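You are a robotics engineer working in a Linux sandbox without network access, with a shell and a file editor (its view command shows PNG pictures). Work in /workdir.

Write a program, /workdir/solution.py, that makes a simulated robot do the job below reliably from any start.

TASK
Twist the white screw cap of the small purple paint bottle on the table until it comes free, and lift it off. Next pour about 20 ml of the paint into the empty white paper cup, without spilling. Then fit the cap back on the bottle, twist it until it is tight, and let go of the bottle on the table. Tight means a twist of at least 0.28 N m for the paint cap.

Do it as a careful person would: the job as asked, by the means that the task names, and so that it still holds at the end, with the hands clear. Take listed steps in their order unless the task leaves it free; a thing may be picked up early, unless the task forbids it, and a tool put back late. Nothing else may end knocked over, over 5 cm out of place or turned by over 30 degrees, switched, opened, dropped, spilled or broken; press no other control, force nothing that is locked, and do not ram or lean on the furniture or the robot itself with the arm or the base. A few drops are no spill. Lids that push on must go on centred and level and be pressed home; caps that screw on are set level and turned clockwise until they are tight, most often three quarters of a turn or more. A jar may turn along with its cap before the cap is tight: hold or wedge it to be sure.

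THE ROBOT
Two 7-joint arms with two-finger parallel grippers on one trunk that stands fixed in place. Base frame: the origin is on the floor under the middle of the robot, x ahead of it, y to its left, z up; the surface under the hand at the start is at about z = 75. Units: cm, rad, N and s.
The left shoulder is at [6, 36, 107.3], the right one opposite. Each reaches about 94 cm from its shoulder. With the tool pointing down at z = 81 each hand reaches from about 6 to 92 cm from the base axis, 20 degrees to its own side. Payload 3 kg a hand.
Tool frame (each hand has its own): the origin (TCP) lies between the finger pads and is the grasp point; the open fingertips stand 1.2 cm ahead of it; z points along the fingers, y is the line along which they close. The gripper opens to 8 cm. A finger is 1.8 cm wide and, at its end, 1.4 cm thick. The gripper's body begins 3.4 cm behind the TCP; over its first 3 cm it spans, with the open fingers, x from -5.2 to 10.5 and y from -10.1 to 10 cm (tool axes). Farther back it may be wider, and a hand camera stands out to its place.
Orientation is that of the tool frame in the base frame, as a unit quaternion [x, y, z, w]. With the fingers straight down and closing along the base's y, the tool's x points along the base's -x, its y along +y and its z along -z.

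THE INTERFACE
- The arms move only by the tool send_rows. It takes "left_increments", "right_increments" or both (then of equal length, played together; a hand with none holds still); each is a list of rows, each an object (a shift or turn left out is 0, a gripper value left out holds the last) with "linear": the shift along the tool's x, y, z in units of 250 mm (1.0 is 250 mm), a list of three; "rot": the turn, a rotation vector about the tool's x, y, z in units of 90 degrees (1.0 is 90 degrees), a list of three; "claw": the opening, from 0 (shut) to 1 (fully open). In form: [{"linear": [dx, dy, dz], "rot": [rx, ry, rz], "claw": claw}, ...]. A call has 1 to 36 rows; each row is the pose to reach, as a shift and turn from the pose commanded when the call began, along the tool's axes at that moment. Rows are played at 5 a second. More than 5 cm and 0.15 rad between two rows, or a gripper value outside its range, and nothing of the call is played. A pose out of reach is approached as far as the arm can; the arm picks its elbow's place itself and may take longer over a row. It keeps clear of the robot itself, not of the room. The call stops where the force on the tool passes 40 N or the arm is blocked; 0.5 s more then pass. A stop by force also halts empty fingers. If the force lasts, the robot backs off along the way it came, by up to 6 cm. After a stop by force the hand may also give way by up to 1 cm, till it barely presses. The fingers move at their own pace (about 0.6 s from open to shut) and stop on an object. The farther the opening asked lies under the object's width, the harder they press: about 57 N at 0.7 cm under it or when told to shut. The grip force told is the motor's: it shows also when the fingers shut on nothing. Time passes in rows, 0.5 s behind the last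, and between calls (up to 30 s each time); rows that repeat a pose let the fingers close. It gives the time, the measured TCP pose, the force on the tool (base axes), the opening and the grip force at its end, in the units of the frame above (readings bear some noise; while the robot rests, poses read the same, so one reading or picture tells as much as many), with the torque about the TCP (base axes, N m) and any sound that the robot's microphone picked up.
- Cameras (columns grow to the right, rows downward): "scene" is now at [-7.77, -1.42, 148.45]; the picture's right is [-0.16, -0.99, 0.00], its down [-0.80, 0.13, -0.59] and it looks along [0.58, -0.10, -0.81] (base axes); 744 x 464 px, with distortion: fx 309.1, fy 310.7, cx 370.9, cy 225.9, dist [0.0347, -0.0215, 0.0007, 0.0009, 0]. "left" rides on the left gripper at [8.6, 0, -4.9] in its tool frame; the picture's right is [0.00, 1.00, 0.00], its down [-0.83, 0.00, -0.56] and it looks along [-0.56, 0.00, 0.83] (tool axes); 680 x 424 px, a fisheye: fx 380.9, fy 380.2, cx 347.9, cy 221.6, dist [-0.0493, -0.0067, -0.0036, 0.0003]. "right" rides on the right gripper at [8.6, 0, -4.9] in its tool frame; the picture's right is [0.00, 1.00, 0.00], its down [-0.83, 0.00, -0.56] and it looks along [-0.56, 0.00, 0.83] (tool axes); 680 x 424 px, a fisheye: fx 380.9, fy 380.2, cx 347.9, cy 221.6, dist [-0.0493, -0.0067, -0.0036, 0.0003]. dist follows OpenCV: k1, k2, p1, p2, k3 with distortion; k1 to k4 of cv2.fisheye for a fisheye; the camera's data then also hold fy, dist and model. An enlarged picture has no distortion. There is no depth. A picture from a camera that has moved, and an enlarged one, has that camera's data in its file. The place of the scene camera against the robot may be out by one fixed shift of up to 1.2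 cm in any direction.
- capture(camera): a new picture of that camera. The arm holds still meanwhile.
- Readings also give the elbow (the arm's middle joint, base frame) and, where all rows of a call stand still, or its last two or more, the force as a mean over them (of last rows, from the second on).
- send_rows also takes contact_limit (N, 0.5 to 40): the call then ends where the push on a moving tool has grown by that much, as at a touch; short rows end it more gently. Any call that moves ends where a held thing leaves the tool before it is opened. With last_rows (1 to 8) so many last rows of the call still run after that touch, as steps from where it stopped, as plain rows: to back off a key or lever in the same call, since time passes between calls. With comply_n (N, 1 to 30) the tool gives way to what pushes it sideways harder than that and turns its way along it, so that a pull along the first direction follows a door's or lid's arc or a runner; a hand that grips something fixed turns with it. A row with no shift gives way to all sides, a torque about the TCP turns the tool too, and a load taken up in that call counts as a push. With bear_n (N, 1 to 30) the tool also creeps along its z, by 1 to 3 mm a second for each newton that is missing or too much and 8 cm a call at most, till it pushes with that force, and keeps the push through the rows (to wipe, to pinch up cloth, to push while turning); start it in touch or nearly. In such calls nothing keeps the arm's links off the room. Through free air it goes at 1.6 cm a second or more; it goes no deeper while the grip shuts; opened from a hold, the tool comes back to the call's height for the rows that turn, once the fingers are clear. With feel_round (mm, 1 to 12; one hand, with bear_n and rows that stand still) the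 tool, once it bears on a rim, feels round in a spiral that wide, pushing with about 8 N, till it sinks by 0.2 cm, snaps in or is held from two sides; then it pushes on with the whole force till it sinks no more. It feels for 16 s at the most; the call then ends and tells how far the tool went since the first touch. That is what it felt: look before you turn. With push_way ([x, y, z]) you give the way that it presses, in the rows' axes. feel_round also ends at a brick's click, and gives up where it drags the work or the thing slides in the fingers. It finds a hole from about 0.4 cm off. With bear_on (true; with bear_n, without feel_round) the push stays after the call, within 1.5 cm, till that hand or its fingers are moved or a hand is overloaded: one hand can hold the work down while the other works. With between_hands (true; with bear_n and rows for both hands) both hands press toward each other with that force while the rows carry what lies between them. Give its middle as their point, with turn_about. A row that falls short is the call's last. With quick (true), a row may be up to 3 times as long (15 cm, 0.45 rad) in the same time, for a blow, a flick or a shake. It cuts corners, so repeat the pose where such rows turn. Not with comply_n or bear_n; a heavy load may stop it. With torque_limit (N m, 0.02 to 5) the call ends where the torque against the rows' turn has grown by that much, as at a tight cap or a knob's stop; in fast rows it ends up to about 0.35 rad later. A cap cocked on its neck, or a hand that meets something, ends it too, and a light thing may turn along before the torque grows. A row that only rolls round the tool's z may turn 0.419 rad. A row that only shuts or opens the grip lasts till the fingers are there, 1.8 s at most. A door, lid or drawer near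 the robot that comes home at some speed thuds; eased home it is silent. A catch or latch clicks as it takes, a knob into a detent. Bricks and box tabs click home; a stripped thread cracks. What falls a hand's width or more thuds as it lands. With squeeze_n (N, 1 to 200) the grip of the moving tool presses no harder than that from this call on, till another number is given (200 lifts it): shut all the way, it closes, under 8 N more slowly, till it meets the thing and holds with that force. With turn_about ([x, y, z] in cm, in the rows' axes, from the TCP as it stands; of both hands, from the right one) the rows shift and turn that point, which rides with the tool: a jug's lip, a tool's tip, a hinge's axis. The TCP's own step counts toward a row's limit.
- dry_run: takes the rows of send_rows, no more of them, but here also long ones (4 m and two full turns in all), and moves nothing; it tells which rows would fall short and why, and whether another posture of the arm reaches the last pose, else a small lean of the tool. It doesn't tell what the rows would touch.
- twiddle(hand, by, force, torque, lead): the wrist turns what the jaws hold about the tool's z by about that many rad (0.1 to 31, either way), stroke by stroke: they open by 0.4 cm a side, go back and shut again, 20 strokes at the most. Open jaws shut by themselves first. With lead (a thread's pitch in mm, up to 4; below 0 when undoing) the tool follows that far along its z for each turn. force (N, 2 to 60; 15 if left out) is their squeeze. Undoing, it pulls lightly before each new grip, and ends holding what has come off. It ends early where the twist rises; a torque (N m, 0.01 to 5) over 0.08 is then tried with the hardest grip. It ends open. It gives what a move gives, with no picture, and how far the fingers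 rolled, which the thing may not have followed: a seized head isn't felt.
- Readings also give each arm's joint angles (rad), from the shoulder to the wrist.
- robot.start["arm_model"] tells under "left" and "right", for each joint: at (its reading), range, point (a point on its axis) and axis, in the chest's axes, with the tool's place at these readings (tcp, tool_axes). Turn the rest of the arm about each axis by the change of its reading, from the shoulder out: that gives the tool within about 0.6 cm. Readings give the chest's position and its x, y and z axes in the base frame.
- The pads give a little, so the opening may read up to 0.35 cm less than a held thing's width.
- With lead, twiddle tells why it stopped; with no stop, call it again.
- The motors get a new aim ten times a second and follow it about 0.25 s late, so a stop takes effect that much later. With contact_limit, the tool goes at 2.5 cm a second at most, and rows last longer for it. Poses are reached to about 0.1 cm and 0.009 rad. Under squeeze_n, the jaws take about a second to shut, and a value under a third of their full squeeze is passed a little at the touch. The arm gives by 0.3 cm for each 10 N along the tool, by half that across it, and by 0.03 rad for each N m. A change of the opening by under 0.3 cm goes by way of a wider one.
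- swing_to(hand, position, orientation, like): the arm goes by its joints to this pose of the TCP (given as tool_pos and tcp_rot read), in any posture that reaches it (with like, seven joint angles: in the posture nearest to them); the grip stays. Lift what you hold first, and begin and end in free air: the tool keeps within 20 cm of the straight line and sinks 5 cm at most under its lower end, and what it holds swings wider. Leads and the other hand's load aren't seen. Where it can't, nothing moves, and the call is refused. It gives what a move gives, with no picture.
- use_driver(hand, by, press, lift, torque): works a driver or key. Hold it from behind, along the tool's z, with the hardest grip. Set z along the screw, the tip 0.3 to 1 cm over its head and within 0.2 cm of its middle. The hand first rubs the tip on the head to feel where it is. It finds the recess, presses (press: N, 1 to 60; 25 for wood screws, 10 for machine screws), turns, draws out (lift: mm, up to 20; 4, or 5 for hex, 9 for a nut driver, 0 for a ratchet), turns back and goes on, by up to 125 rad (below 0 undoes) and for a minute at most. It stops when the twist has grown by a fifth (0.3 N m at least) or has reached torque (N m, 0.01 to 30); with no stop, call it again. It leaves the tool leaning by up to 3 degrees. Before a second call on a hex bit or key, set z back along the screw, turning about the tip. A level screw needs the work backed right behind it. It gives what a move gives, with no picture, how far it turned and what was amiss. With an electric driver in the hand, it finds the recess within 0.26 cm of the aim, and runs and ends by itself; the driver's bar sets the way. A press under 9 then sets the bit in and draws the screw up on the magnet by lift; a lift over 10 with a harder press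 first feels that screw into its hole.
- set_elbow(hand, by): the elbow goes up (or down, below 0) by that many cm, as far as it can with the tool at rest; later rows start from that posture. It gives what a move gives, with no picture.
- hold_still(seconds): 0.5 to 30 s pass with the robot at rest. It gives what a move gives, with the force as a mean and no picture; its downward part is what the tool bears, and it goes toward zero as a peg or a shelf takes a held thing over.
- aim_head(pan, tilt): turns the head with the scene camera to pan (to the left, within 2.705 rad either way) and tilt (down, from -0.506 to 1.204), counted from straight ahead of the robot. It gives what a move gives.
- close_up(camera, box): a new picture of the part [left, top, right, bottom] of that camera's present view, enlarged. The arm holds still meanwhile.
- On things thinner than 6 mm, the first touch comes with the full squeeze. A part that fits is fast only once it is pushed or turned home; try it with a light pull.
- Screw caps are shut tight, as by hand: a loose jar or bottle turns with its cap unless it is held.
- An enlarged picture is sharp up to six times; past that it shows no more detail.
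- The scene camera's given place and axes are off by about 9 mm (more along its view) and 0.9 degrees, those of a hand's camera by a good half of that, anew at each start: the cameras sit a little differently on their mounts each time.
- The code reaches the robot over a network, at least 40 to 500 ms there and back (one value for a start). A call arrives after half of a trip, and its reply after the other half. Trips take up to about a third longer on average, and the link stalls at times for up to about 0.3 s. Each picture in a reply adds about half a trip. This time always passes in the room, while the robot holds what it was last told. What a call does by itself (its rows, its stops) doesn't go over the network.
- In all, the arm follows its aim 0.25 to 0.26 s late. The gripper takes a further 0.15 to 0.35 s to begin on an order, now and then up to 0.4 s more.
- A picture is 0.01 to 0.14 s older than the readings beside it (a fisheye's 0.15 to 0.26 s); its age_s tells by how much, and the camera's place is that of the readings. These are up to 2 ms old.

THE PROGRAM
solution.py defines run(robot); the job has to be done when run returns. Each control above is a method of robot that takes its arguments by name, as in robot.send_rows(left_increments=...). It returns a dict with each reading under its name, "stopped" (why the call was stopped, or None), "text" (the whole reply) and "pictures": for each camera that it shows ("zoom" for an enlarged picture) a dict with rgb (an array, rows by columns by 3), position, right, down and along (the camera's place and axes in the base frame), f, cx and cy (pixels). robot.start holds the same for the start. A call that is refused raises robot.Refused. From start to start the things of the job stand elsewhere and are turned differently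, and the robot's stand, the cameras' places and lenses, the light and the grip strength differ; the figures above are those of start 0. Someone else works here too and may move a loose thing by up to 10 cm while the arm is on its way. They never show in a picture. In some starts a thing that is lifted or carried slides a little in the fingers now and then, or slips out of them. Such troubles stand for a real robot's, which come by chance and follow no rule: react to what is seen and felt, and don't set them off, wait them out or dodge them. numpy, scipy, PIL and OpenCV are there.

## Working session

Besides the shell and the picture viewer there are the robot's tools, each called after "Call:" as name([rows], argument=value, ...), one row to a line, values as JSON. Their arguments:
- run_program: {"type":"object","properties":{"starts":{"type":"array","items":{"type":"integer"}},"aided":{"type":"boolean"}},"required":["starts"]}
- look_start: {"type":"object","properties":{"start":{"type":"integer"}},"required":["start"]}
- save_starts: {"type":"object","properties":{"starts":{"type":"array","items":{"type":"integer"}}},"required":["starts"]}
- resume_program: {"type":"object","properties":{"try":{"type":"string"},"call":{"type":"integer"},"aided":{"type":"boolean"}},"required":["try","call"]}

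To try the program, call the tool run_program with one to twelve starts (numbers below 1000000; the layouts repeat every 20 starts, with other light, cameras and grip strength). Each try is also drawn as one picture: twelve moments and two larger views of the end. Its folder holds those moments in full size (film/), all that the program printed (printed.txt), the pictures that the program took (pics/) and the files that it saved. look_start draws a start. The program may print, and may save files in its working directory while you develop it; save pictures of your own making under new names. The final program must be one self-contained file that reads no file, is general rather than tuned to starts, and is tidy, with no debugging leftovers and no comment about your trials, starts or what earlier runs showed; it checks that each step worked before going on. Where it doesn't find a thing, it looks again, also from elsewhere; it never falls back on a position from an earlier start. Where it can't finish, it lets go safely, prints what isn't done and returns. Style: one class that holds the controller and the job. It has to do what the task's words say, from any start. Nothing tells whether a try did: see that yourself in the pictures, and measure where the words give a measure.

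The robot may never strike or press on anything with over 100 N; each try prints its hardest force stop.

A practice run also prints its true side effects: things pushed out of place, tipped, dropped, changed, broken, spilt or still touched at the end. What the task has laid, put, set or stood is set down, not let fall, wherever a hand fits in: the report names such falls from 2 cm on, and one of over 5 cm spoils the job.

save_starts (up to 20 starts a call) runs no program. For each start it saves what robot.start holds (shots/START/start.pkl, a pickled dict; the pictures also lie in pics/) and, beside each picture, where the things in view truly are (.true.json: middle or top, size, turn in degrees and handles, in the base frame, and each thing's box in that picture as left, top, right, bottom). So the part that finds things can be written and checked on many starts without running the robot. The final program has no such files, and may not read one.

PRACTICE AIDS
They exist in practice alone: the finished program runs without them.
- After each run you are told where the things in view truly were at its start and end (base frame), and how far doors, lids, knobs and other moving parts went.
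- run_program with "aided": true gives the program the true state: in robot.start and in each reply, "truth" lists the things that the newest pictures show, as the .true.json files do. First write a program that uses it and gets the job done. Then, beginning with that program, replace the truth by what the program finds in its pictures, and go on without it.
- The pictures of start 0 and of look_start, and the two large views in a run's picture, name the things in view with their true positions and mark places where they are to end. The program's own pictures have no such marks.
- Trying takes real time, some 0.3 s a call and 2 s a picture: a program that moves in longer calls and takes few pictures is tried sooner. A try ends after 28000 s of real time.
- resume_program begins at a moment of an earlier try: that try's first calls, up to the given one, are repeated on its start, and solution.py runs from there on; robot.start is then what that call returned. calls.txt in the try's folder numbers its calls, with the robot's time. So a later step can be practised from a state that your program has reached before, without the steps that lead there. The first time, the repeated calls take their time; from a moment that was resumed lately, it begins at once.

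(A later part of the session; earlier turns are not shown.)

Call:
run_program(starts=[21,23,24,25,7,28,29,30,32,13], aided=true)

```text
start 21: the program ran to its end; ended at 337 s after 146 calls; force stops 0; side effects: none; picture: runs/012_start21/film.png
truly, at the start (base frame, cm): paint bottle middle [62.6, 0.6, 79.4], turned 111.0 degrees; paper cup middle [88.2, 10.5, 78.8], turned 58.0 degrees; sifting flap middle [72.3, -25.0, 84.7], turned to -0.0 degrees (shut 0.0, open 100.0); pouring flap middle [72.7, -27.4, 84.7], turned to -0.0 degrees (shut 0.0, open 100.0); sifting flap middle [77.7, -33.3, 84.7], turned to -0.0 degrees (shut 0.0, open 100.0); glitter shaker middle [72.5, -26.2, 79.7], turned -82.0 degrees; pouring flap middle [77.3, -35.7, 84.7], turned to -0.0 degrees (shut 0.0, open 100.0); lamp head middle [86.0, -2.5, 120.6], turned to 0.0 degrees (shut -40.0, open 40.0); paint cap middle [62.6, 0.6, 83.4], turned 111.0 degrees; glitter shaker middle [77.5, -34.5, 79.7], turned -100.0 degrees; paper cup middle [65.0, -36.5, 78.6], turned -90.0 degrees; craft stick middle [58.5, -27.0, 75.1], turned -78.0 degrees; sifting flap middle [82.2, -41.3, 84.7], turned to -0.0 degrees (shut 0.0, open 100.0); pouring flap middle [82.8, -43.7, 84.7], turned to -0.0 degrees (shut 0.0, open 100.0); glitter shaker middle [82.5, -42.5, 79.7], turned -76.0 degrees; fabric blossom middle [61.8, 33.8, 75.6], turned -65.0 degrees
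truly, at the end (base frame, cm): paint bottle middle [55.2, 0.0, 79.4], turned 123.0 degrees; paper cup middle [88.2, 10.5, 78.8], turned 58.0 degrees; fabric blossom middle [61.9, 40.4, 75.6], turned -90.0 degrees; paper cup middle [65.0, -36.5, 78.6], turned -90.0 degrees; fabric blossom middle [61.8, 33.8, 75.6], turned -65.0 degrees; paper plate middle [65.0, 37.2, 75.8], turned -90.0 degrees; craft stick middle [58.5, -27.0, 75.1], turned -78.0 degrees; pouring flap middle [72.7, -27.4, 84.7], turned to -0.0 degrees (shut 0.0, open 100.0); fabric blossom middle [68.2, 40.3, 75.6], turned -40.0 degrees; sifting flap middle [72.3, -25.0, 84.7], turned to -0.0 degrees (shut 0.0, open 100.0); fabric blossom middle [68.3, 33.9, 75.6], turned -15.0 degrees; pouring flap middle [77.3, -35.7, 84.7], turned to -0.0 degrees (shut 0.0, open 100.0); sifting flap middle [77.7, -33.3, 84.7], turned to -0.0 degrees (shut 0.0, open 100.0); glitter shaker middle [72.5, -26.2, 79.7], turned -82.0 degrees; glitter shaker middle [77.5, -34.5, 79.7], turned -100.0 degrees; sifting flap middle [82.2, -41.3, 84.7], turned to -0.0 degrees (shut 0.0, open 100.0)
truly, parts that move: sifting flap turns from 0 (shut) to 100 (open) degrees: -0 at the start, -0 to -0 on the way, -0 at the end; pouring flap turns from 0 (shut) to 100 (open) degrees: -0 at the start, -0 to -0 on the way, -0 at the end; sifting flap turns from 0 (shut) to 100 (open) degrees: -0 at the start, -0 to -0 on the way, -0 at the end; pouring flap turns from 0 (shut) to 100 (open) degrees: -0 at the start, -0 to -0 on the way, -0 at the end; lamp head turns from -40 (shut) to 40 (open) degrees: 0 at the start, 0 to 0 on the way, 0 at the end; sifting flap turns from 0 (shut) to 100 (open) degrees: -0 at the start, -0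 to -0 on the way, -0 at the end; pouring flap turns from 0 (shut) to 100 (open) degrees: -0 at the start, -0 to -0 on the way, -0 at the end; sifting flap turns from 0 (shut) to 100 (open) degrees: -0 at the start, -0 to -0 on the way, -0 at the end
fault neck
Setback: the right hand lost what it held.
Poured 0.0 ml.
fault off0
Setback: the right hand lost what it held.
The cap is tight: 0.44 N m after 256 degrees.
The job is done.

start 23: the program ran to its end; ended at 331 s after 125 calls; force stops 0; side effects: none; picture: runs/012_start23/film.png
truly, at the start (base frame, cm): paint bottle middle [50.8, -5.0, 79.4], turned -177.0 degrees; paper cup middle [73.2, -1.6, 78.8], turned 154.0 degrees; fabric blossom middle [63.3, 28.9, 75.6], turned -15.0 degrees; sifting flap middle [67.3, -30.0, 84.7], turned to -0.0 degrees (shut 0.0, open 100.0); fabric blossom middle [56.8, 28.8, 75.6], turned -65.0 degrees; pouring flap middle [67.7, -32.5, 84.7], turned to -0.0 degrees (shut 0.0, open 100.0); paper plate middle [60.0, 32.2, 75.8], turned -90.0 degrees; fabric blossom middle [63.2, 35.3, 75.6], turned -40.0 degrees; fabric blossom middle [56.9, 35.4, 75.6], turned -90.0 degrees; lamp head middle [81.0, -7.5, 120.6], turned to 0.0 degrees (shut -40.0, open 40.0); paint cap middle [50.8, -5.0, 83.4], turned -177.0 degrees; craft stick middle [53.5, -32.0, 75.1], turned -78.0 degrees; glitter shaker middle [67.5, -31.2, 79.7], turned -82.0 degrees; paper plate middle [79.5, 32.2, 75.8], turned -90.0 degrees; paper cup middle [60.0, -41.5, 78.6], turned -90.0 degrees; sifting flap middle [72.7, -38.3, 84.7], turned to -0.0 degrees (shut 0.0, open 100.0)
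truly, at the end (base frame, cm): paint bottle middle [43.9, 0.0, 79.4], turned 177.0 degrees; paper cup middle [73.2, -1.6, 78.8], turned 154.0 degrees; paper cup middle [60.0, -41.5, 78.6], turned -90.0 degrees; pouring flap middle [67.7, -32.5, 84.7], turned to -0.0 degrees (shut 0.0, open 100.0); sifting flap middle [67.3, -30.0, 84.7], turned to -0.0 degrees (shut 0.0, open 100.0); fabric blossom middle [56.9, 35.4, 75.6], turned -90.0 degrees; craft stick middle [53.5, -32.0, 75.1], turned -78.0 degrees; pouring flap middle [72.3, -40.8, 84.7], turned to -0.0 degrees (shut 0.0, open 100.0); sifting flap middle [72.7, -38.3, 84.7], turned to -0.0 degrees (shut 0.0, open 100.0); fabric blossom middle [56.8, 28.8, 75.6], turned -65.0 degrees; paper plate middle [60.0, 32.2, 75.8], turned -90.0 degrees; fabric blossom middle [63.2, 35.3, 75.6], turned -40.0 degrees; glitter shaker middle [67.5, -31.2, 79.7], turned -82.0 degrees; fabric blossom middle [63.3, 28.9, 75.6], turned -15.0 degrees; glitter shaker middle [72.5, -39.5, 79.7], turned -100.0 degrees; sifting flap middle [77.2, -46.3, 84.7], turned to -0.0 degrees (shut 0.0, open 100.0)
truly, parts that move: sifting flap turns from 0 (shut) to 100 (open) degrees: -0 at the start, -0 to -0 on the way, -0 at the end; pouring flap turns from 0 (shut) to 100 (open) degrees: -0 at the start, -0 to -0 on the way, -0 at the end; lamp head turns from -40 (shut) to 40 (open) degrees: 0 at the start, 0 to 0 on the way, 0 at the end; sifting flap turns from 0 (shut) to 100 (open) degrees: -0 at the start, -0 to -0 on the way, -0 at the end; pouring flap turns from 0 (shut) to 100 (open) degrees: -0 at the start, -0 to -0 on the way, -0 at the end; pouring flap turns from 0 (shut) to 100 (open) degrees: -0 at the start,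 -0 to -0 on the way, -0 at the end; sifting flap turns from 0 (shut) to 100 (open) degrees: -0 at the start, -0 to -0 on the way, -0 at the end; sifting flap turns from 0 (shut) to 100 (open) degrees: -0 at the start, -0 to -0 on the way, -0 at the end
fault cup_moved
Poured 0.0 ml.
fault off1
Setback: the right hand lost what it held.
The cap is tight: 0.47 N m after 253 degrees.
The job is done.

start 24: the program ran to its end; ended at 233 s after 105 calls; force stops 0; side effects: paint purple tipped; paint purple is still touched; picture: runs/012_start24/film.png
truly, at the start (base frame, cm): paint bottle middle [56.8, 7.2, 79.4], turned 128.0 degrees; paper cup middle [73.0, -18.6, 78.8], turned -152.0 degrees; sifting flap middle [72.3, -35.0, 84.7], turned to -0.0 degrees (shut 0.0, open 100.0); lamp head middle [86.0, -12.5, 120.6], turned to 0.0 degrees (shut -40.0, open 40.0); pouring flap middle [72.7, -37.5, 84.7], turned to -0.0 degrees (shut 0.0, open 100.0); glitter shaker middle [72.5, -36.2, 79.7], turned -82.0 degrees; sifting flap middle [77.7, -43.3, 84.7], turned to -0.0 degrees (shut 0.0, open 100.0); fabric blossom middle [61.9, 30.4, 75.6], turned -90.0 degrees; paint cap middle [56.8, 7.2, 83.4], turned 128.0 degrees; craft stick middle [58.5, -37.0, 75.1], turned -78.0 degrees; paper plate middle [65.0, 27.2, 75.8], turned -90.0 degrees; fabric blossom middle [61.8, 23.8, 75.6], turned -65.0 degrees; pouring flap middle [77.3, -45.8, 84.7], turned to -0.0 degrees (shut 0.0, open 100.0); fabric blossom middle [68.2, 30.3, 75.6], turned -40.0 degrees; paper cup middle [87.6, -15.2, 78.8], turned -90.0 degrees; fabric blossom middle [68.3, 23.9, 75.6], turned -15.0 degrees
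truly, at the end (base frame, cm): paint bottle middle [74.4, -15.2, 86.6], turned 150.0 degrees; paper cup middle [73.0, -18.6, 78.8], turned -152.0 degrees; frosted plastic sheet middle [82.5, -10.7, 75.2], turned -85.0 degrees; craft mat middle [80.1, -7.4, 75.1], turned -90.0 degrees; paper cup middle [87.6, -15.2, 78.8], turned -90.0 degrees; sifting flap middle [72.3, -35.0, 84.7], turned to -0.0 degrees (shut 0.0, open 100.0); glitter shaker middle [72.5, -36.2, 79.7], turned -82.0 degrees; pouring flap middle [72.7, -37.5, 84.7], turned to -0.0 degrees (shut 0.0, open 100.0); jar lid middle [100.1, -11.5, 82.5], turned -93.0 degrees; glaze jar middle [100.1, -11.5, 78.9], turned -93.0 degrees; paint cap middle [49.8, -18.1, 75.7], turned -2.0 degrees; sifting flap middle [77.7, -43.3, 84.7], turned to -0.0 degrees (shut 0.0, open 100.0); craft stick middle [58.5, -37.0, 75.1], turned -78.0 degrees; glitter shaker middle [77.5, -44.5, 79.7], turned -100.0 degrees; pouring flap middle [77.3, -45.8, 84.7], turned to -0.0 degrees (shut 0.0, open 100.0); paper cup middle [65.0, -46.5, 78.6], turned -90.0 degrees
truly, parts that move: sifting flap turns from 0 (shut) to 100 (open) degrees: -0 at the start, -0 to -0 on the way, -0 at the end; lamp head turns from -40 (shut) to 40 (open) degrees: 0 at the start, 0 to 0 on the way, 0 at the end; pouring flap turns from 0 (shut) to 100 (open) degrees: -0 at the start, -0 to -0 on the way, -0 at the end; sifting flap turns from 0 (shut) to 100 (open) degrees: -0 at the start, -0 to -0 on the way, -0 at the end; pouring flap turns from 0 (shut) to 100 (open) degrees: -0 at the start, -0 to -0 on the way, -0 at the end; kitchen scale tare button slides from 0 (shut) to 2 (open) mm: -0 at the start, -0 to -0 on the way, -0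 at the end; lamp button slides from 0 (shut) to 3 (open) mm: -0 at the start, -0 to -0 on the way, -0 at the end; sifting flap turns from 0 (shut) to 100 (open) degrees: -0 at the start, -0 to -0 on the way, -0 at the end
fault bottle_moved
Setback: the right hand lost what it held.
Setback: the right hand lost what it held.
Poured 0.0 ml.
Setback: the right hand did not get where it was sent (out of reach).
Setback: the right hand did not get where it was sent (out of reach).
Setback: the right hand did not get where it was sent (out of reach).
Setback: the right hand did not get where it was sent (out of reach).
Setback: the right hand did not get where it was sent (out of reach).
Setback: the right hand did not get where it was sent (out of reach).
Setback: the right hand did not get where it was sent (out of reach).
Setback: the right hand did not get where it was sent (out of reach).
Setback: the right hand did not get where it was sent (out of reach).
Setback: the right hand did not get where it was sent (out of reach).
Setback: the right hand did not get where it was sent (out of reach).
Setback: the right hand did not get where it was sent (out of reach).
Setback: the right hand did not get where it was sent (out of reach).
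Setback: the right hand did not get where it was sent (out of reach).
Setback: the right hand did not get where it was sent (out of reach).
Setback: the right hand did not get where it was sent (out of reach).
Not done: the cap is not screwed on tight; the bottle does not stand on the table.

start 25: the program ran to its end; ended at 197 s after 87 calls; force stops 0; side effects: paint purple tipped; picture: runs/012_start25/film.png
truly, at the start (base frame, cm): paint bottle middle [59.1, -18.6, 79.4], turned 96.0 degrees; paper cup middle [84.5, -2.0, 78.8], turned 78.0 degrees; paint cap middle [59.1, -18.6, 83.4], turned 96.0 degrees; sifting flap middle [77.3, -35.0, 84.7], turned to -0.0 degrees (shut 0.0, open 100.0); pouring flap middle [77.7, -37.4, 84.7], turned to -0.0 degrees (shut 0.0, open 100.0); fabric blossom middle [66.8, 23.8, 75.6], turned -65.0 degrees; craft stick middle [63.5, -37.0, 75.1], turned -78.0 degrees; paper cup middle [70.0, -46.5, 78.6], turned -90.0 degrees; glitter shaker middle [77.5, -36.2, 79.7], turned -82.0 degrees; sifting flap middle [82.7, -43.3, 84.7], turned to -0.0 degrees (shut 0.0, open 100.0); fabric blossom middle [66.9, 30.4, 75.6], turned -90.0 degrees; paper plate middle [70.0, 27.2, 75.8], turned -90.0 degrees; pouring flap middle [82.3, -45.7, 84.7], turned to -0.0 degrees (shut 0.0, open 100.0); fabric blossom middle [73.3, 23.9, 75.6], turned -15.0 degrees; lamp head middle [91.1, -12.5, 120.6], turned to 0.0 degrees (shut -40.0, open 40.0); tool drawer middle [56.0, 21.0, 66.1], slid to 0.0 (shut 0.0, open 31.0)
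truly, at the end (base frame, cm): paint bottle middle [62.6, -23.5, 76.6], turned 36.0 degrees; paper cup middle [84.5, -2.0, 78.8], turned 78.0 degrees; craft stick middle [63.5, -37.0, 75.1], turned -78.0 degrees; paper cup middle [70.0, -46.5, 78.6], turned -90.0 degrees; paint cap middle [65.1, -26.7, 76.6], turned 36.0 degrees; fabric blossom middle [66.9, 30.4, 75.6], turned -90.0 degrees; pouring flap middle [77.7, -37.4, 84.7], turned to -0.0 degrees (shut 0.0, open 100.0); sifting flap middle [77.3, -35.0, 84.7], turned to -0.0 degrees (shut 0.0, open 100.0); fabric blossom middle [66.8, 23.8, 75.6], turned -65.0 degrees; paper plate middle [70.0, 27.2, 75.8], turned -90.0 degrees; glitter shaker middle [77.5, -36.2, 79.7], turned -82.0 degrees; supply drawer middle [56.0, -51.0, 66.1], slid to 0.0 (shut 0.0, open 31.0); fabric blossom middle [73.2, 30.3, 75.6], turned -40.0 degrees; pouring flap middle [82.3, -45.7, 84.7], turned to -0.0 degrees (shut 0.0, open 100.0); sifting flap middle [82.7, -43.3, 84.7], turned to -0.0 degrees (shut 0.0, open 100.0); kitchen scale tare button middle [62.9, 68.7, 76.9], slid to -0.0 (shut 0.0, open 0.2)
truly, parts that move: sifting flap turns from 0 (shut) to 100 (open) degrees: -0 at the start, -0 to -0 on the way, -0 at the end; pouring flap turns from 0 (shut) to 100 (open) degrees: -0 at the start, -0 to -0 on the way, -0 at the end; sifting flap turns from 0 (shut) to 100 (open) degrees: -0 at the start, -0 to -0 on the way, -0 at the end; pouring flap turns from 0 (shut) to 100 (open) degrees: -0 at the start, -0 to -0 on the way, -0 at the end; lamp head turns from -40 (shut) to 40 (open) degrees: 0 at the start, 0 to 0 on the way, 0 at the end; tool drawer slides from 0 (shut) to 310 (open) mm: 0 at the start,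 0 to 0 on the way, 0 at the end; supply drawer slides from 0 (shut) to 310 (open) mm: 0 at the start, 0 to 0 on the way, 0 at the end; kitchen scale tare button slides from 0 (shut) to 2 (open) mm: -0 at the start, -0 to -0 on the way, -0 at the end
fault topple315
Setback: toppled.
Setback: the bottle is no longer where it was seen.
Setback: the bottle is no longer where it was seen.
Setback: the bottle is no longer where it was seen.
Setback: the bottle is no longer where it was seen.
Setback: the bottle is no longer where it was seen.
Setback: the bottle is no longer where it was seen.
Setback: the thing to be picked up is no longer between the fingers.
Not done: the bottle was not opened and no paint was poured.

start 7: the program ran to its end; ended at 366 s after 154 calls; force stops 0; side effects: paint purple tipped; picture: runs/012_start7/film.png
truly, at the start (base frame, cm): paint bottle middle [57.6, -10.1, 79.4], turned 27.0 degrees; paper cup middle [76.6, -9.7, 78.8], turned 2.0 degrees; pouring flap middle [72.7, -27.4, 84.7], turned to -0.0 degrees (shut 0.0, open 100.0); sifting flap middle [72.3, -25.0, 84.7], turned to -0.0 degrees (shut 0.0, open 100.0); pouring flap middle [77.3, -35.7, 84.7], turned to -0.0 degrees (shut 0.0, open 100.0); sifting flap middle [77.7, -33.3, 84.7], turned to -0.0 degrees (shut 0.0, open 100.0); paper cup middle [65.0, -36.5, 78.6], turned -90.0 degrees; glitter shaker middle [72.5, -26.2, 79.7], turned -82.0 degrees; craft stick middle [58.5, -27.0, 75.1], turned -78.0 degrees; paint cap middle [57.6, -10.1, 83.4], turned 27.0 degrees; glitter shaker middle [77.5, -34.5, 79.7], turned -100.0 degrees; sifting flap middle [82.2, -41.3, 84.7], turned to -0.0 degrees (shut 0.0, open 100.0); pouring flap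 middle [82.8, -43.7, 84.7], turned to -0.0 degrees (shut 0.0, open 100.0); lamp head middle [86.0, -2.5, 120.6], turned to 0.0 degrees (shut -40.0, open 40.0); glitter shaker middle [82.5, -42.5, 79.7], turned -76.0 degrees; fabric blossom middle [61.8, 33.8, 75.6], turned -65.0 degrees
truly, at the end (base frame, cm): paint bottle middle [57.8, -4.3, 76.6], turned -4.0 degrees; paper cup middle [76.6, -9.7, 78.8], turned 2.0 degrees; paper cup middle [65.0, -36.5, 78.6], turned -90.0 degrees; fabric blossom middle [61.9, 40.4, 75.6], turned -90.0 degrees; fabric blossom middle [61.8, 33.8, 75.6], turned -65.0 degrees; paper plate middle [65.0, 37.2, 75.8], turned -90.0 degrees; craft stick middle [58.5, -27.0, 75.1], turned -78.0 degrees; pouring flap middle [72.7, -27.4, 84.7], turned to -0.0 degrees (shut 0.0, open 100.0); fabric blossom middle [68.2, 40.3, 75.6], turned -40.0 degrees; sifting flap middle [72.3, -25.0, 84.7], turned to -0.0 degrees (shut 0.0, open 100.0); fabric blossom middle [68.3, 33.9, 75.6], turned -15.0 degrees; pouring flap middle [77.3, -35.7, 84.7], turned to -0.0 degrees (shut 0.0, open 100.0); sifting flap middle [77.7, -33.3, 84.7], turned to -0.0 degrees (shut 0.0, open 100.0); glitter shaker middle [72.5, -26.2, 79.7], turned -82.0 degrees; glitter shaker middle [77.5, -34.5, 79.7], turned -100.0 degrees; sifting flap middle [82.2, -41.3, 84.7], turned to -0.0 degrees (shut 0.0, open 100.0)
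truly, parts that move: pouring flap turns from 0 (shut) to 100 (open) degrees: -0 at the start, -0 to -0 on the way, -0 at the end; sifting flap turns from 0 (shut) to 100 (open) degrees: -0 at the start, -0 to -0 on the way, -0 at the end; pouring flap turns from 0 (shut) to 100 (open) degrees: -0 at the start, -0 to -0 on the way, -0 at the end; sifting flap turns from 0 (shut) to 100 (open) degrees: -0 at the start, -0 to -0 on the way, -0 at the end; sifting flap turns from 0 (shut) to 100 (open) degrees: -0 at the start, -0 to -0 on the way, -0 at the end; pouring flap turns from 0 (shut) to 100 (open) degrees: -0 at the start, -0 to -0 on the way, -0 at the end; lamp head turns from -40 (shut) to 40 (open) degrees: 0 at the start, 0 to 0 on the way, 0 at the end
fault topple90
Setback: toppled.
Setback: the thing to be picked up is no longer between the fingers.
Setback: the thing to be picked up is no longer between the fingers.
Setback: the thing to be picked up is no longer between the fingers.
Setback: the thing to be picked up is no longer between the fingers.
Setback: the thing to be picked up is no longer between the fingers.
Setback: the thing to be picked up is no longer between the fingers.
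Setback: the thing to be picked up is no longer between the fingers.
Not done: the bottle was not opened and no paint was poured.

start 28: the program ran to its end; ended at 323 s after 119 calls; force stops 0; side effects: none; picture: runs/012_start28/film.png
truly, at the start (base frame, cm): paint bottle middle [55.5, -14.5, 79.4], turned 100.0 degrees; paper cup middle [85.7, 10.0, 78.8], turned -34.0 degrees; paint cap middle [55.5, -14.5, 83.4], turned 100.0 degrees; craft stick middle [58.5, -27.0, 75.1], turned -78.0 degrees; sifting flap middle [72.3, -25.0, 84.7], turned to -0.0 degrees (shut 0.0, open 100.0); pouring flap middle [72.7, -27.4, 84.7], turned to -0.0 degrees (shut 0.0, open 100.0); paper cup middle [65.0, -36.5, 78.6], turned -90.0 degrees; glitter shaker middle [72.5, -26.2, 79.7], turned -82.0 degrees; sifting flap middle [77.7, -33.3, 84.7], turned to -0.0 degrees (shut 0.0, open 100.0); pouring flap middle [77.3, -35.7, 84.7], turned to -0.0 degrees (shut 0.0, open 100.0); lamp head middle [86.0, -2.5, 120.6], turned to 0.0 degrees (shut -40.0, open 40.0); fabric blossom middle [61.8, 33.8, 75.6], turned -65.0 degrees; glitter shaker middle [77.5, -34.5, 79.7], turned -100.0 degrees; fabric blossom middle [68.3, 33.9, 75.6], turned -15.0 degrees; paper plate middle [65.0, 37.2, 75.8], turned -90.0 degrees; fabric blossom middle [61.9, 40.4, 75.6], turned -90.0 degrees
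truly, at the end (base frame, cm): paint bottle middle [48.5, -0.1, 79.4], turned 116.0 degrees; paper cup middle [85.7, 10.0, 78.8], turned -34.0 degrees; paper cup middle [65.0, -36.5, 78.6], turned -90.0 degrees; fabric blossom middle [61.9, 40.4, 75.6], turned -90.0 degrees; fabric blossom middle [61.8, 33.8, 75.6], turned -65.0 degrees; paper plate middle [65.0, 37.2, 75.8], turned -90.0 degrees; craft stick middle [58.5, -27.0, 75.1], turned -78.0 degrees; pouring flap middle [72.7, -27.4, 84.7], turned to -0.0 degrees (shut 0.0, open 100.0); fabric blossom middle [68.2, 40.3, 75.6], turned -40.0 degrees; sifting flap middle [72.3, -25.0, 84.7], turned to -0.0 degrees (shut 0.0, open 100.0); fabric blossom middle [68.3, 33.9, 75.6], turned -15.0 degrees; pouring flap middle [77.3, -35.7, 84.7], turned to -0.0 degrees (shut 0.0, open 100.0); sifting flap middle [77.7, -33.3, 84.7], turned to -0.0 degrees (shut 0.0, open 100.0); glitter shaker middle [72.5, -26.2, 79.7], turned -82.0 degrees; glitter shaker middle [77.5, -34.5, 79.7], turned -100.0 degrees; sifting flap middle [82.2, -41.3, 84.7], turned to -0.0 degrees (shut 0.0, open 100.0)
truly, parts that move: sifting flap turns from 0 (shut) to 100 (open) degrees: -0 at the start, -0 to -0 on the way, -0 at the end; pouring flap turns from 0 (shut) to 100 (open) degrees: -0 at the start, -0 to -0 on the way, -0 at the end; sifting flap turns from 0 (shut) to 100 (open) degrees: -0 at the start, -0 to -0 on the way, -0 at the end; pouring flap turns from 0 (shut) to 100 (open) degrees: -0 at the start, -0 to -0 on the way, -0 at the end; lamp head turns from -40 (shut) to 40 (open) degrees: 0 at the start, 0 to 0 on the way, 0 at the end; sifting flap turns from 0 (shut) to 100 (open) degrees: -0 at the start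, -0 to -0 on the way, -0 at the end; pouring flap turns from 0 (shut) to 100 (open) degrees: -0 at the start, -0 to -0 on the way, -0 at the end; sifting flap turns from 0 (shut) to 100 (open) degrees: -0 at the start, -0 to -0 on the way, -0 at the end
fault cap_far
fault cup_far
Poured 0.0 ml.
The cap is tight: 0.45 N m after 253 degrees.
The job is done.

start 29: the program ran to its end; ended at 827 s after 320 calls; force stops 0; side effects: none; picture: runs/012_start29/film.png
truly, at the start (base frame, cm): paint bottle middle [56.3, -1.3, 79.4], turned -88.0 degrees; paper cup middle [76.4, -0.8, 78.8], turned -125.0 degrees; sifting flap middle [67.3, -30.0, 84.7], turned to -0.0 degrees (shut 0.0, open 100.0); pouring flap middle [67.7, -32.4, 84.7], turned to -0.0 degrees (shut 0.0, open 100.0); sifting flap middle [72.7, -38.3, 84.7], turned to -0.0 degrees (shut 0.0, open 100.0); pouring flap middle [72.3, -40.7, 84.7], turned to -0.0 degrees (shut 0.0, open 100.0); lamp head middle [81.0, -7.5, 120.6], turned to 0.0 degrees (shut -40.0, open 40.0); glitter shaker middle [67.5, -31.2, 79.7], turned -82.0 degrees; paper cup middle [60.0, -41.5, 78.6], turned -90.0 degrees; paint cap middle [56.3, -1.3, 83.4], turned -88.0 degrees; fabric blossom middle [56.8, 28.8, 75.6], turned -65.0 degrees; glitter shaker middle [72.5, -39.5, 79.7], turned -100.0 degrees; sifting flap middle [77.2, -46.3, 84.7], turned to -0.0 degrees (shut 0.0, open 100.0); craft stick middle [53.5, -32.0, 75.1], turned -78.0 degrees; fabric blossom middle [63.3, 28.9, 75.6], turned -15.0 degrees; paper plate middle [60.0, 32.2, 75.8], turned -90.0 degrees
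truly, at the end (base frame, cm): paint bottle middle [49.2, 0.0, 79.4], turned -90.0 degrees; paper cup middle [76.4, -0.8, 78.8], turned -125.0 degrees; paper cup middle [60.0, -41.5, 78.6], turned -90.0 degrees; pouring flap middle [67.7, -32.4, 84.7], turned to -0.0 degrees (shut 0.0, open 100.0); sifting flap middle [67.3, -30.0, 84.7], turned to -0.0 degrees (shut 0.0, open 100.0); fabric blossom middle [56.9, 35.4, 75.6], turned -90.0 degrees; craft stick middle [53.5, -32.0, 75.1], turned -78.0 degrees; pouring flap middle [72.3, -40.7, 84.7], turned to -0.0 degrees (shut 0.0, open 100.0); fabric blossom middle [56.8, 28.8, 75.6], turned -65.0 degrees; sifting flap middle [72.7, -38.3, 84.7], turned to -0.0 degrees (shut 0.0, open 100.0); paper plate middle [60.0, 32.2, 75.8], turned -90.0 degrees; fabric blossom middle [63.2, 35.3, 75.6], turned -40.0 degrees; glitter shaker middle [67.5, -31.2, 79.7], turned -82.0 degrees; fabric blossom middle [63.3, 28.9, 75.6], turned -15.0 degrees; glitter shaker middle [72.5, -39.5, 79.7], turned -100.0 degrees; sifting flap middle [77.2, -46.3, 84.7], turned to -0.0 degrees (shut 0.0, open 100.0)
truly, parts that move: sifting flap turns from 0 (shut) to 100 (open) degrees: -0 at the start, -0 to -0 on the way, -0 at the end; pouring flap turns from 0 (shut) to 100 (open) degrees: -0 at the start, -0 to -0 on the way, -0 at the end; sifting flap turns from 0 (shut) to 100 (open) degrees: -0 at the start, -0 to -0 on the way, -0 at the end; pouring flap turns from 0 (shut) to 100 (open) degrees: -0 at the start, -0 to -0 on the way, -0 at the end; lamp head turns from -40 (shut) to 40 (open) degrees: 0 at the start, 0 to 0 on the way, 0 at the end; sifting flap turns from 0 (shut) to 100 (open) degrees: -0 at the start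, -0 to -0 on the way, -0 at the end; sifting flap turns from 0 (shut) to 100 (open) degrees: -0 at the start, -0 to -0 on the way, -0 at the end; pouring flap turns from 0 (shut) to 100 (open) degrees: -0 at the start, -0 to -0 on the way, -0 at the end
fault side
Setback: tumbled.
Poured 0.0 ml.
Setback: the cap did not go over the neck.
Setback: the cap did not go over the neck.
Setback: the cap did not go over the neck.
Setback: the cap did not go over the neck.
Setback: the cap did not go over the neck.
Setback: the cap did not go over the neck.
Setback: the cap did not go over the neck.
Setback: the cap did not go over the neck.
Not done: the cap is not screwed on tight.

start 30: the program ran to its end; ended at 209 s after 97 calls; force stops 0; side effects: none; picture: runs/012_start30/film.png
truly, at the start (base frame, cm): paint bottle middle [56.1, 13.0, 79.4], turned -33.0 degrees; paper cup middle [71.1, -0.9, 78.8], turned -153.0 degrees; paint cap middle [56.1, 13.0, 83.4], turned -33.0 degrees; fabric blossom middle [56.8, 28.8, 75.6], turned -65.0 degrees; fabric blossom middle [56.9, 35.4, 75.6], turned -90.0 degrees; paper plate middle [60.0, 32.2, 75.8], turned -90.0 degrees; lamp head middle [81.0, -7.5, 120.6], turned to 0.0 degrees (shut -40.0, open 40.0); fabric blossom middle [63.3, 28.9, 75.6], turned -15.0 degrees; fabric blossom middle [63.2, 35.3, 75.6], turned -40.0 degrees; sifting flap middle [67.3, -30.0, 84.7], turned to -0.0 degrees (shut 0.0, open 100.0); pouring flap middle [67.7, -32.5, 84.7], turned to -0.0 degrees (shut 0.0, open 100.0); glitter shaker middle [67.5, -31.2, 79.7], turned -82.0 degrees; craft stick middle [53.5, -32.0, 75.1], turned -78.0 degrees; sifting flap middle [72.7, -38.3, 84.7], turned to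 -0.0 degrees (shut 0.0, open 100.0); paper cup middle [75.5, 46.0, 78.6], turned -90.0 degrees; pouring flap middle [72.3, -40.8, 84.7], turned to -0.0 degrees (shut 0.0, open 100.0)
truly, at the end (base frame, cm): paint bottle middle [49.3, 0.1, 79.4], turned -53.0 degrees; paper cup middle [71.1, -0.9, 78.8], turned -153.0 degrees; paper cup middle [60.0, -41.5, 78.6], turned -90.0 degrees; pouring flap middle [67.7, -32.5, 84.7], turned to -0.0 degrees (shut 0.0, open 100.0); fabric blossom middle [56.9, 35.4, 75.6], turned -90.0 degrees; sifting flap middle [67.3, -30.0, 84.7], turned to -0.0 degrees (shut 0.0, open 100.0); craft stick middle [53.5, -32.0, 75.1], turned -78.0 degrees; pouring flap middle [72.3, -40.8, 84.7], turned to -0.0 degrees (shut 0.0, open 100.0); fabric blossom middle [56.8, 28.8, 75.6], turned -65.0 degrees; paper plate middle [60.0, 32.2, 75.8], turned -90.0 degrees; sifting flap middle [72.7, -38.3, 84.7], turned to -0.0 degrees (shut 0.0, open 100.0); fabric blossom middle [63.2, 35.3, 75.6], turned -40.0 degrees; glitter shaker middle [67.5, -31.2, 79.7], turned -82.0 degrees; fabric blossom middle [63.3, 28.9, 75.6], turned -15.0 degrees; glitter shaker middle [72.5, -39.5, 79.7], turned -100.0 degrees; sifting flap middle [77.2, -46.3, 84.7], turned to -0.0 degrees (shut 0.0, open 100.0)
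truly, parts that move: lamp head turns from -40 (shut) to 40 (open) degrees: 0 at the start, 0 to 0 on the way, 0 at the end; sifting flap turns from 0 (shut) to 100 (open) degrees: -0 at the start, -0 to -0 on the way, -0 at the end; pouring flap turns from 0 (shut) to 100 (open) degrees: -0 at the start, -0 to -0 on the way, -0 at the end; sifting flap turns from 0 (shut) to 100 (open) degrees: -0 at the start, -0 to -0 on the way, -0 at the end; pouring flap turns from 0 (shut) to 100 (open) degrees: -0 at the start, -0 to -0 on the way, -0 at the end; lamp button slides from 0 (shut) to 3 (open) mm: -0 at the start, -0 to -0 on the way, -0 at the end; kitchen scale tare button slides from 0 (shut) to 2 (open) mm: -0 at the start, -0 to -0 on the way, -0 at the end; sifting flap turns from 0 (shut) to 100 (open) degrees: -0 at the start, -0 to -0 on the way, -0 at the end
fault far_left
Setback: the table was not felt.
Poured 0.0 ml.
The cap is tight: 0.45 N m after 258 degrees.
The job is done.

start 32: the program ran to its end; ended at 738 s after 306 calls; force stops 0; side effects: none; picture: runs/012_start32/film.png
truly, at the start (base frame, cm): paint bottle middle [64.1, 6.1, 79.4], turned -171.0 degrees; paper cup middle [82.0, 2.5, 78.8], turned -156.0 degrees; paint cap middle [64.1, 6.1, 83.4], turned -171.0 degrees; fabric blossom middle [66.9, 30.4, 75.6], turned -90.0 degrees; fabric blossom middle [66.8, 23.8, 75.6], turned -65.0 degrees; paper plate middle [70.0, 27.2, 75.8], turned -90.0 degrees; fabric blossom middle [73.2, 30.3, 75.6], turned -40.0 degrees; fabric blossom middle [73.3, 23.9, 75.6], turned -15.0 degrees; sifting flap middle [77.3, -35.0, 84.7], turned to -0.0 degrees (shut 0.0, open 100.0); lamp head middle [91.0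, -12.5, 120.6], turned to 0.0 degrees (shut -40.0, open 40.0); craft stick middle [63.5, -37.0, 75.1], turned -78.0 degrees; pouring flap middle [77.7, -37.5, 84.7], turned to -0.0 degrees (shut 0.0, open 100.0); glitter shaker middle [77.5, -36.2, 79.7], turned -82.0 degrees; tool drawer middle [56.0, 21.0, 66.1], slid to 0.0 (shut 0.0, open 31.0)
truly, at the end (base frame, cm): paint bottle middle [55.2, 0.1, 79.4], turned -162.0 degrees; paper cup middle [82.0, 2.5, 78.8], turned -156.0 degrees; craft stick middle [63.5, -37.0, 75.1], turned -78.0 degrees; paper cup middle [70.0, -46.5, 78.6], turned -90.0 degrees; fabric blossom middle [66.9, 30.4, 75.6], turned -90.0 degrees; pouring flap middle [77.7, -37.5, 84.7], turned to -0.0 degrees (shut 0.0, open 100.0); sifting flap middle [77.3, -35.0, 84.7], turned to -0.0 degrees (shut 0.0, open 100.0); paint cap middle [55.0, -18.0, 75.7], turned -128.0 degrees; fabric blossom middle [66.8, 23.8, 75.6], turned -65.0 degrees; paper plate middle [70.0, 27.2, 75.8], turned -90.0 degrees; glitter shaker middle [77.5, -36.2, 79.7], turned -82.0 degrees; supply drawer middle [55.9, -51.0, 66.1], slid to 0.0 (shut 0.0, open 31.0); fabric blossom middle [73.2, 30.3, 75.6], turned -40.0 degrees; pouring flap middle [82.3, -45.8, 84.7], turned to -0.0 degrees (shut 0.0, open 100.0); sifting flap middle [82.7, -43.3, 84.7], turned to -0.0 degrees (shut 0.0, open 100.0); kitchen scale tare button middle [62.9, 68.7, 76.9], slid to -0.0 (shut 0.0, open 0.2)
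truly, parts that move: sifting flap turns from 0 (shut) to 100 (open) degrees: -0 at the start, -0 to -0 on the way, -0 at the end; lamp head turns from -40 (shut) to 40 (open) degrees: 0 at the start, 0 to 0 on the way, 0 at the end; pouring flap turns from 0 (shut) to 100 (open) degrees: -0 at the start, -0 to -0 on the way, -0 at the end; tool drawer slides from 0 (shut) to 310 (open) mm: 0 at the start, 0 to 0 on the way, 0 at the end; pouring flap turns from 0 (shut) to 100 (open) degrees: -0 at the start, -0 to -0 on the way, -0 at the end; sifting flap turns from 0 (shut) to 100 (open) degrees: -0 at the start, -0 to -0 on the way, -0 at the end; supply drawer slides from 0 (shut) to 310 (open) mm: 0 at the start, 0 to 0 on the way, 0 at the end; pouring flap turns from 0 (shut) to 100 (open) degrees: -0 at the start, -0 to -0 on the way, -0 at the end
fault over
Setback: tumbled.
Poured 0.0 ml.
Setback: the cap did not go over the neck.
Setback: the cap did not go over the neck.
Setback: the cap did not go over the neck.
Setback: the cap did not go over the neck.
Setback: the cap did not go over the neck.
Setback: the cap did not go over the neck.
Setback: the cap did not go over the neck.
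Setback: the cap did not go over the neck.
Not done: the cap is not screwed on tight.

start 13: the program ran to its end; ended at 407 s after 158 calls; force stops 0; side effects: paint purple tipped; picture: runs/012_start13/film.png
truly, at the start (base frame, cm): paint bottle middle [61.0, 0.2, 79.4], turned 98.0 degrees; paper cup middle [84.4, 13.6, 78.8], turned -86.0 degrees; paint cap middle [61.0, 0.2, 83.4], turned 98.0 degrees; fabric blossom middle [66.8, 33.8, 75.6], turned -65.0 degrees; paper plate middle [70.0, 37.2, 75.8], turned -90.0 degrees; fabric blossom middle [73.3, 33.9, 75.6], turned -15.0 degrees; fabric blossom middle [66.9, 40.4, 75.6], turned -90.0 degrees; fabric blossom middle [73.2, 40.3, 75.6], turned -40.0 degrees; sifting flap middle [77.3, -25.0, 84.7], turned to -0.0 degrees (shut 0.0, open 100.0); pouring flap middle [77.7, -27.4, 84.7], turned to -0.0 degrees (shut 0.0, open 100.0); craft stick middle [63.5, -27.0, 75.1], turned -78.0 degrees; lamp head middle [91.1, -2.5, 120.6], turned to 0.0 degrees (shut -40.0, open 40.0); glitter shaker middle [77.5, -26.2, 79.7], turned -82.0 degrees
truly, at the end (base frame, cm): paint bottle middle [57.0, 5.7, 76.6], turned 149.0 degrees; paper cup middle [84.4, 13.6, 78.8], turned -86.0 degrees; fabric blossom middle [66.9, 40.4, 75.6], turned -90.0 degrees; paper cup middle [70.0, -36.5, 78.6], turned -90.0 degrees; fabric blossom middle [66.8, 33.8, 75.6], turned -65.0 degrees; craft stick middle [63.5, -27.0, 75.1], turned -78.0 degrees; paper plate middle [70.0, 37.2, 75.8], turned -90.0 degrees; supply drawer middle [56.0, -41.0, 66.1], slid to 0.0 (shut 0.0, open 31.0); fabric blossom middle [73.2, 40.3, 75.6], turned -40.0 degrees; pouring flap middle [77.7, -27.4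, 84.7], turned to -0.0 degrees (shut 0.0, open 100.0); fabric blossom middle [73.3, 33.9, 75.6], turned -15.0 degrees; sifting flap middle [77.3, -25.0, 84.7], turned to -0.0 degrees (shut 0.0, open 100.0); tool drawer middle [56.0, 31.0, 66.1], slid to 0.0 (shut 0.0, open 31.0); pouring flap middle [82.3, -35.7, 84.7], turned to -0.0 degrees (shut 0.0, open 100.0); sifting flap middle [82.7, -33.3, 84.7], turned to -0.0 degrees (shut 0.0, open 100.0); glitter shaker middle [77.5, -26.2, 79.7], turned -82.0 degrees
truly, parts that move: sifting flap turns from 0 (shut) to 100 (open) degrees: -0 at the start, -0 to -0 on the way, -0 at the end; pouring flap turns from 0 (shut) to 100 (open) degrees: -0 at the start, -0 to -0 on the way, -0 at the end; lamp head turns from -40 (shut) to 40 (open) degrees: 0 at the start, 0 to 0 on the way, 0 at the end; pouring flap turns from 0 (shut) to 100 (open) degrees: -0 at the start, -0 to -0 on the way, -0 at the end; sifting flap turns from 0 (shut) to 100 (open) degrees: -0 at the start, -0 to -0 on the way, -0 at the end; pouring flap turns from 0 (shut) to 100 (open) degrees: -0 at the start, -0 to -0 on the way, -0 at the end; sifting flap turns from 0 (shut) to 100 (open) degrees: -0 at the start, -0 to -0 on the way, -0 at the end; lamp button slides from 0 (shut) to 3 (open) mm: -0 at the start, -0 to -0 on the way, -0 at the end
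Poured 0.0 ml.
The cap is tight: 0.47 N m after 254 degrees.
fault topple_end
Setback: toppled.
Setback: the bottle is no longer where it was seen.
Setback: the bottle is no longer where it was seen.
Setback: the bottle is no longer where it was seen.
Setback: the bottle is no longer where it was seen.
Setback: the bottle is no longer where it was seen.
Setback: the bottle is no longer where it was seen.
Setback: the bottle is no longer where it was seen.
Not done: the bottle does not stand on the table.
```

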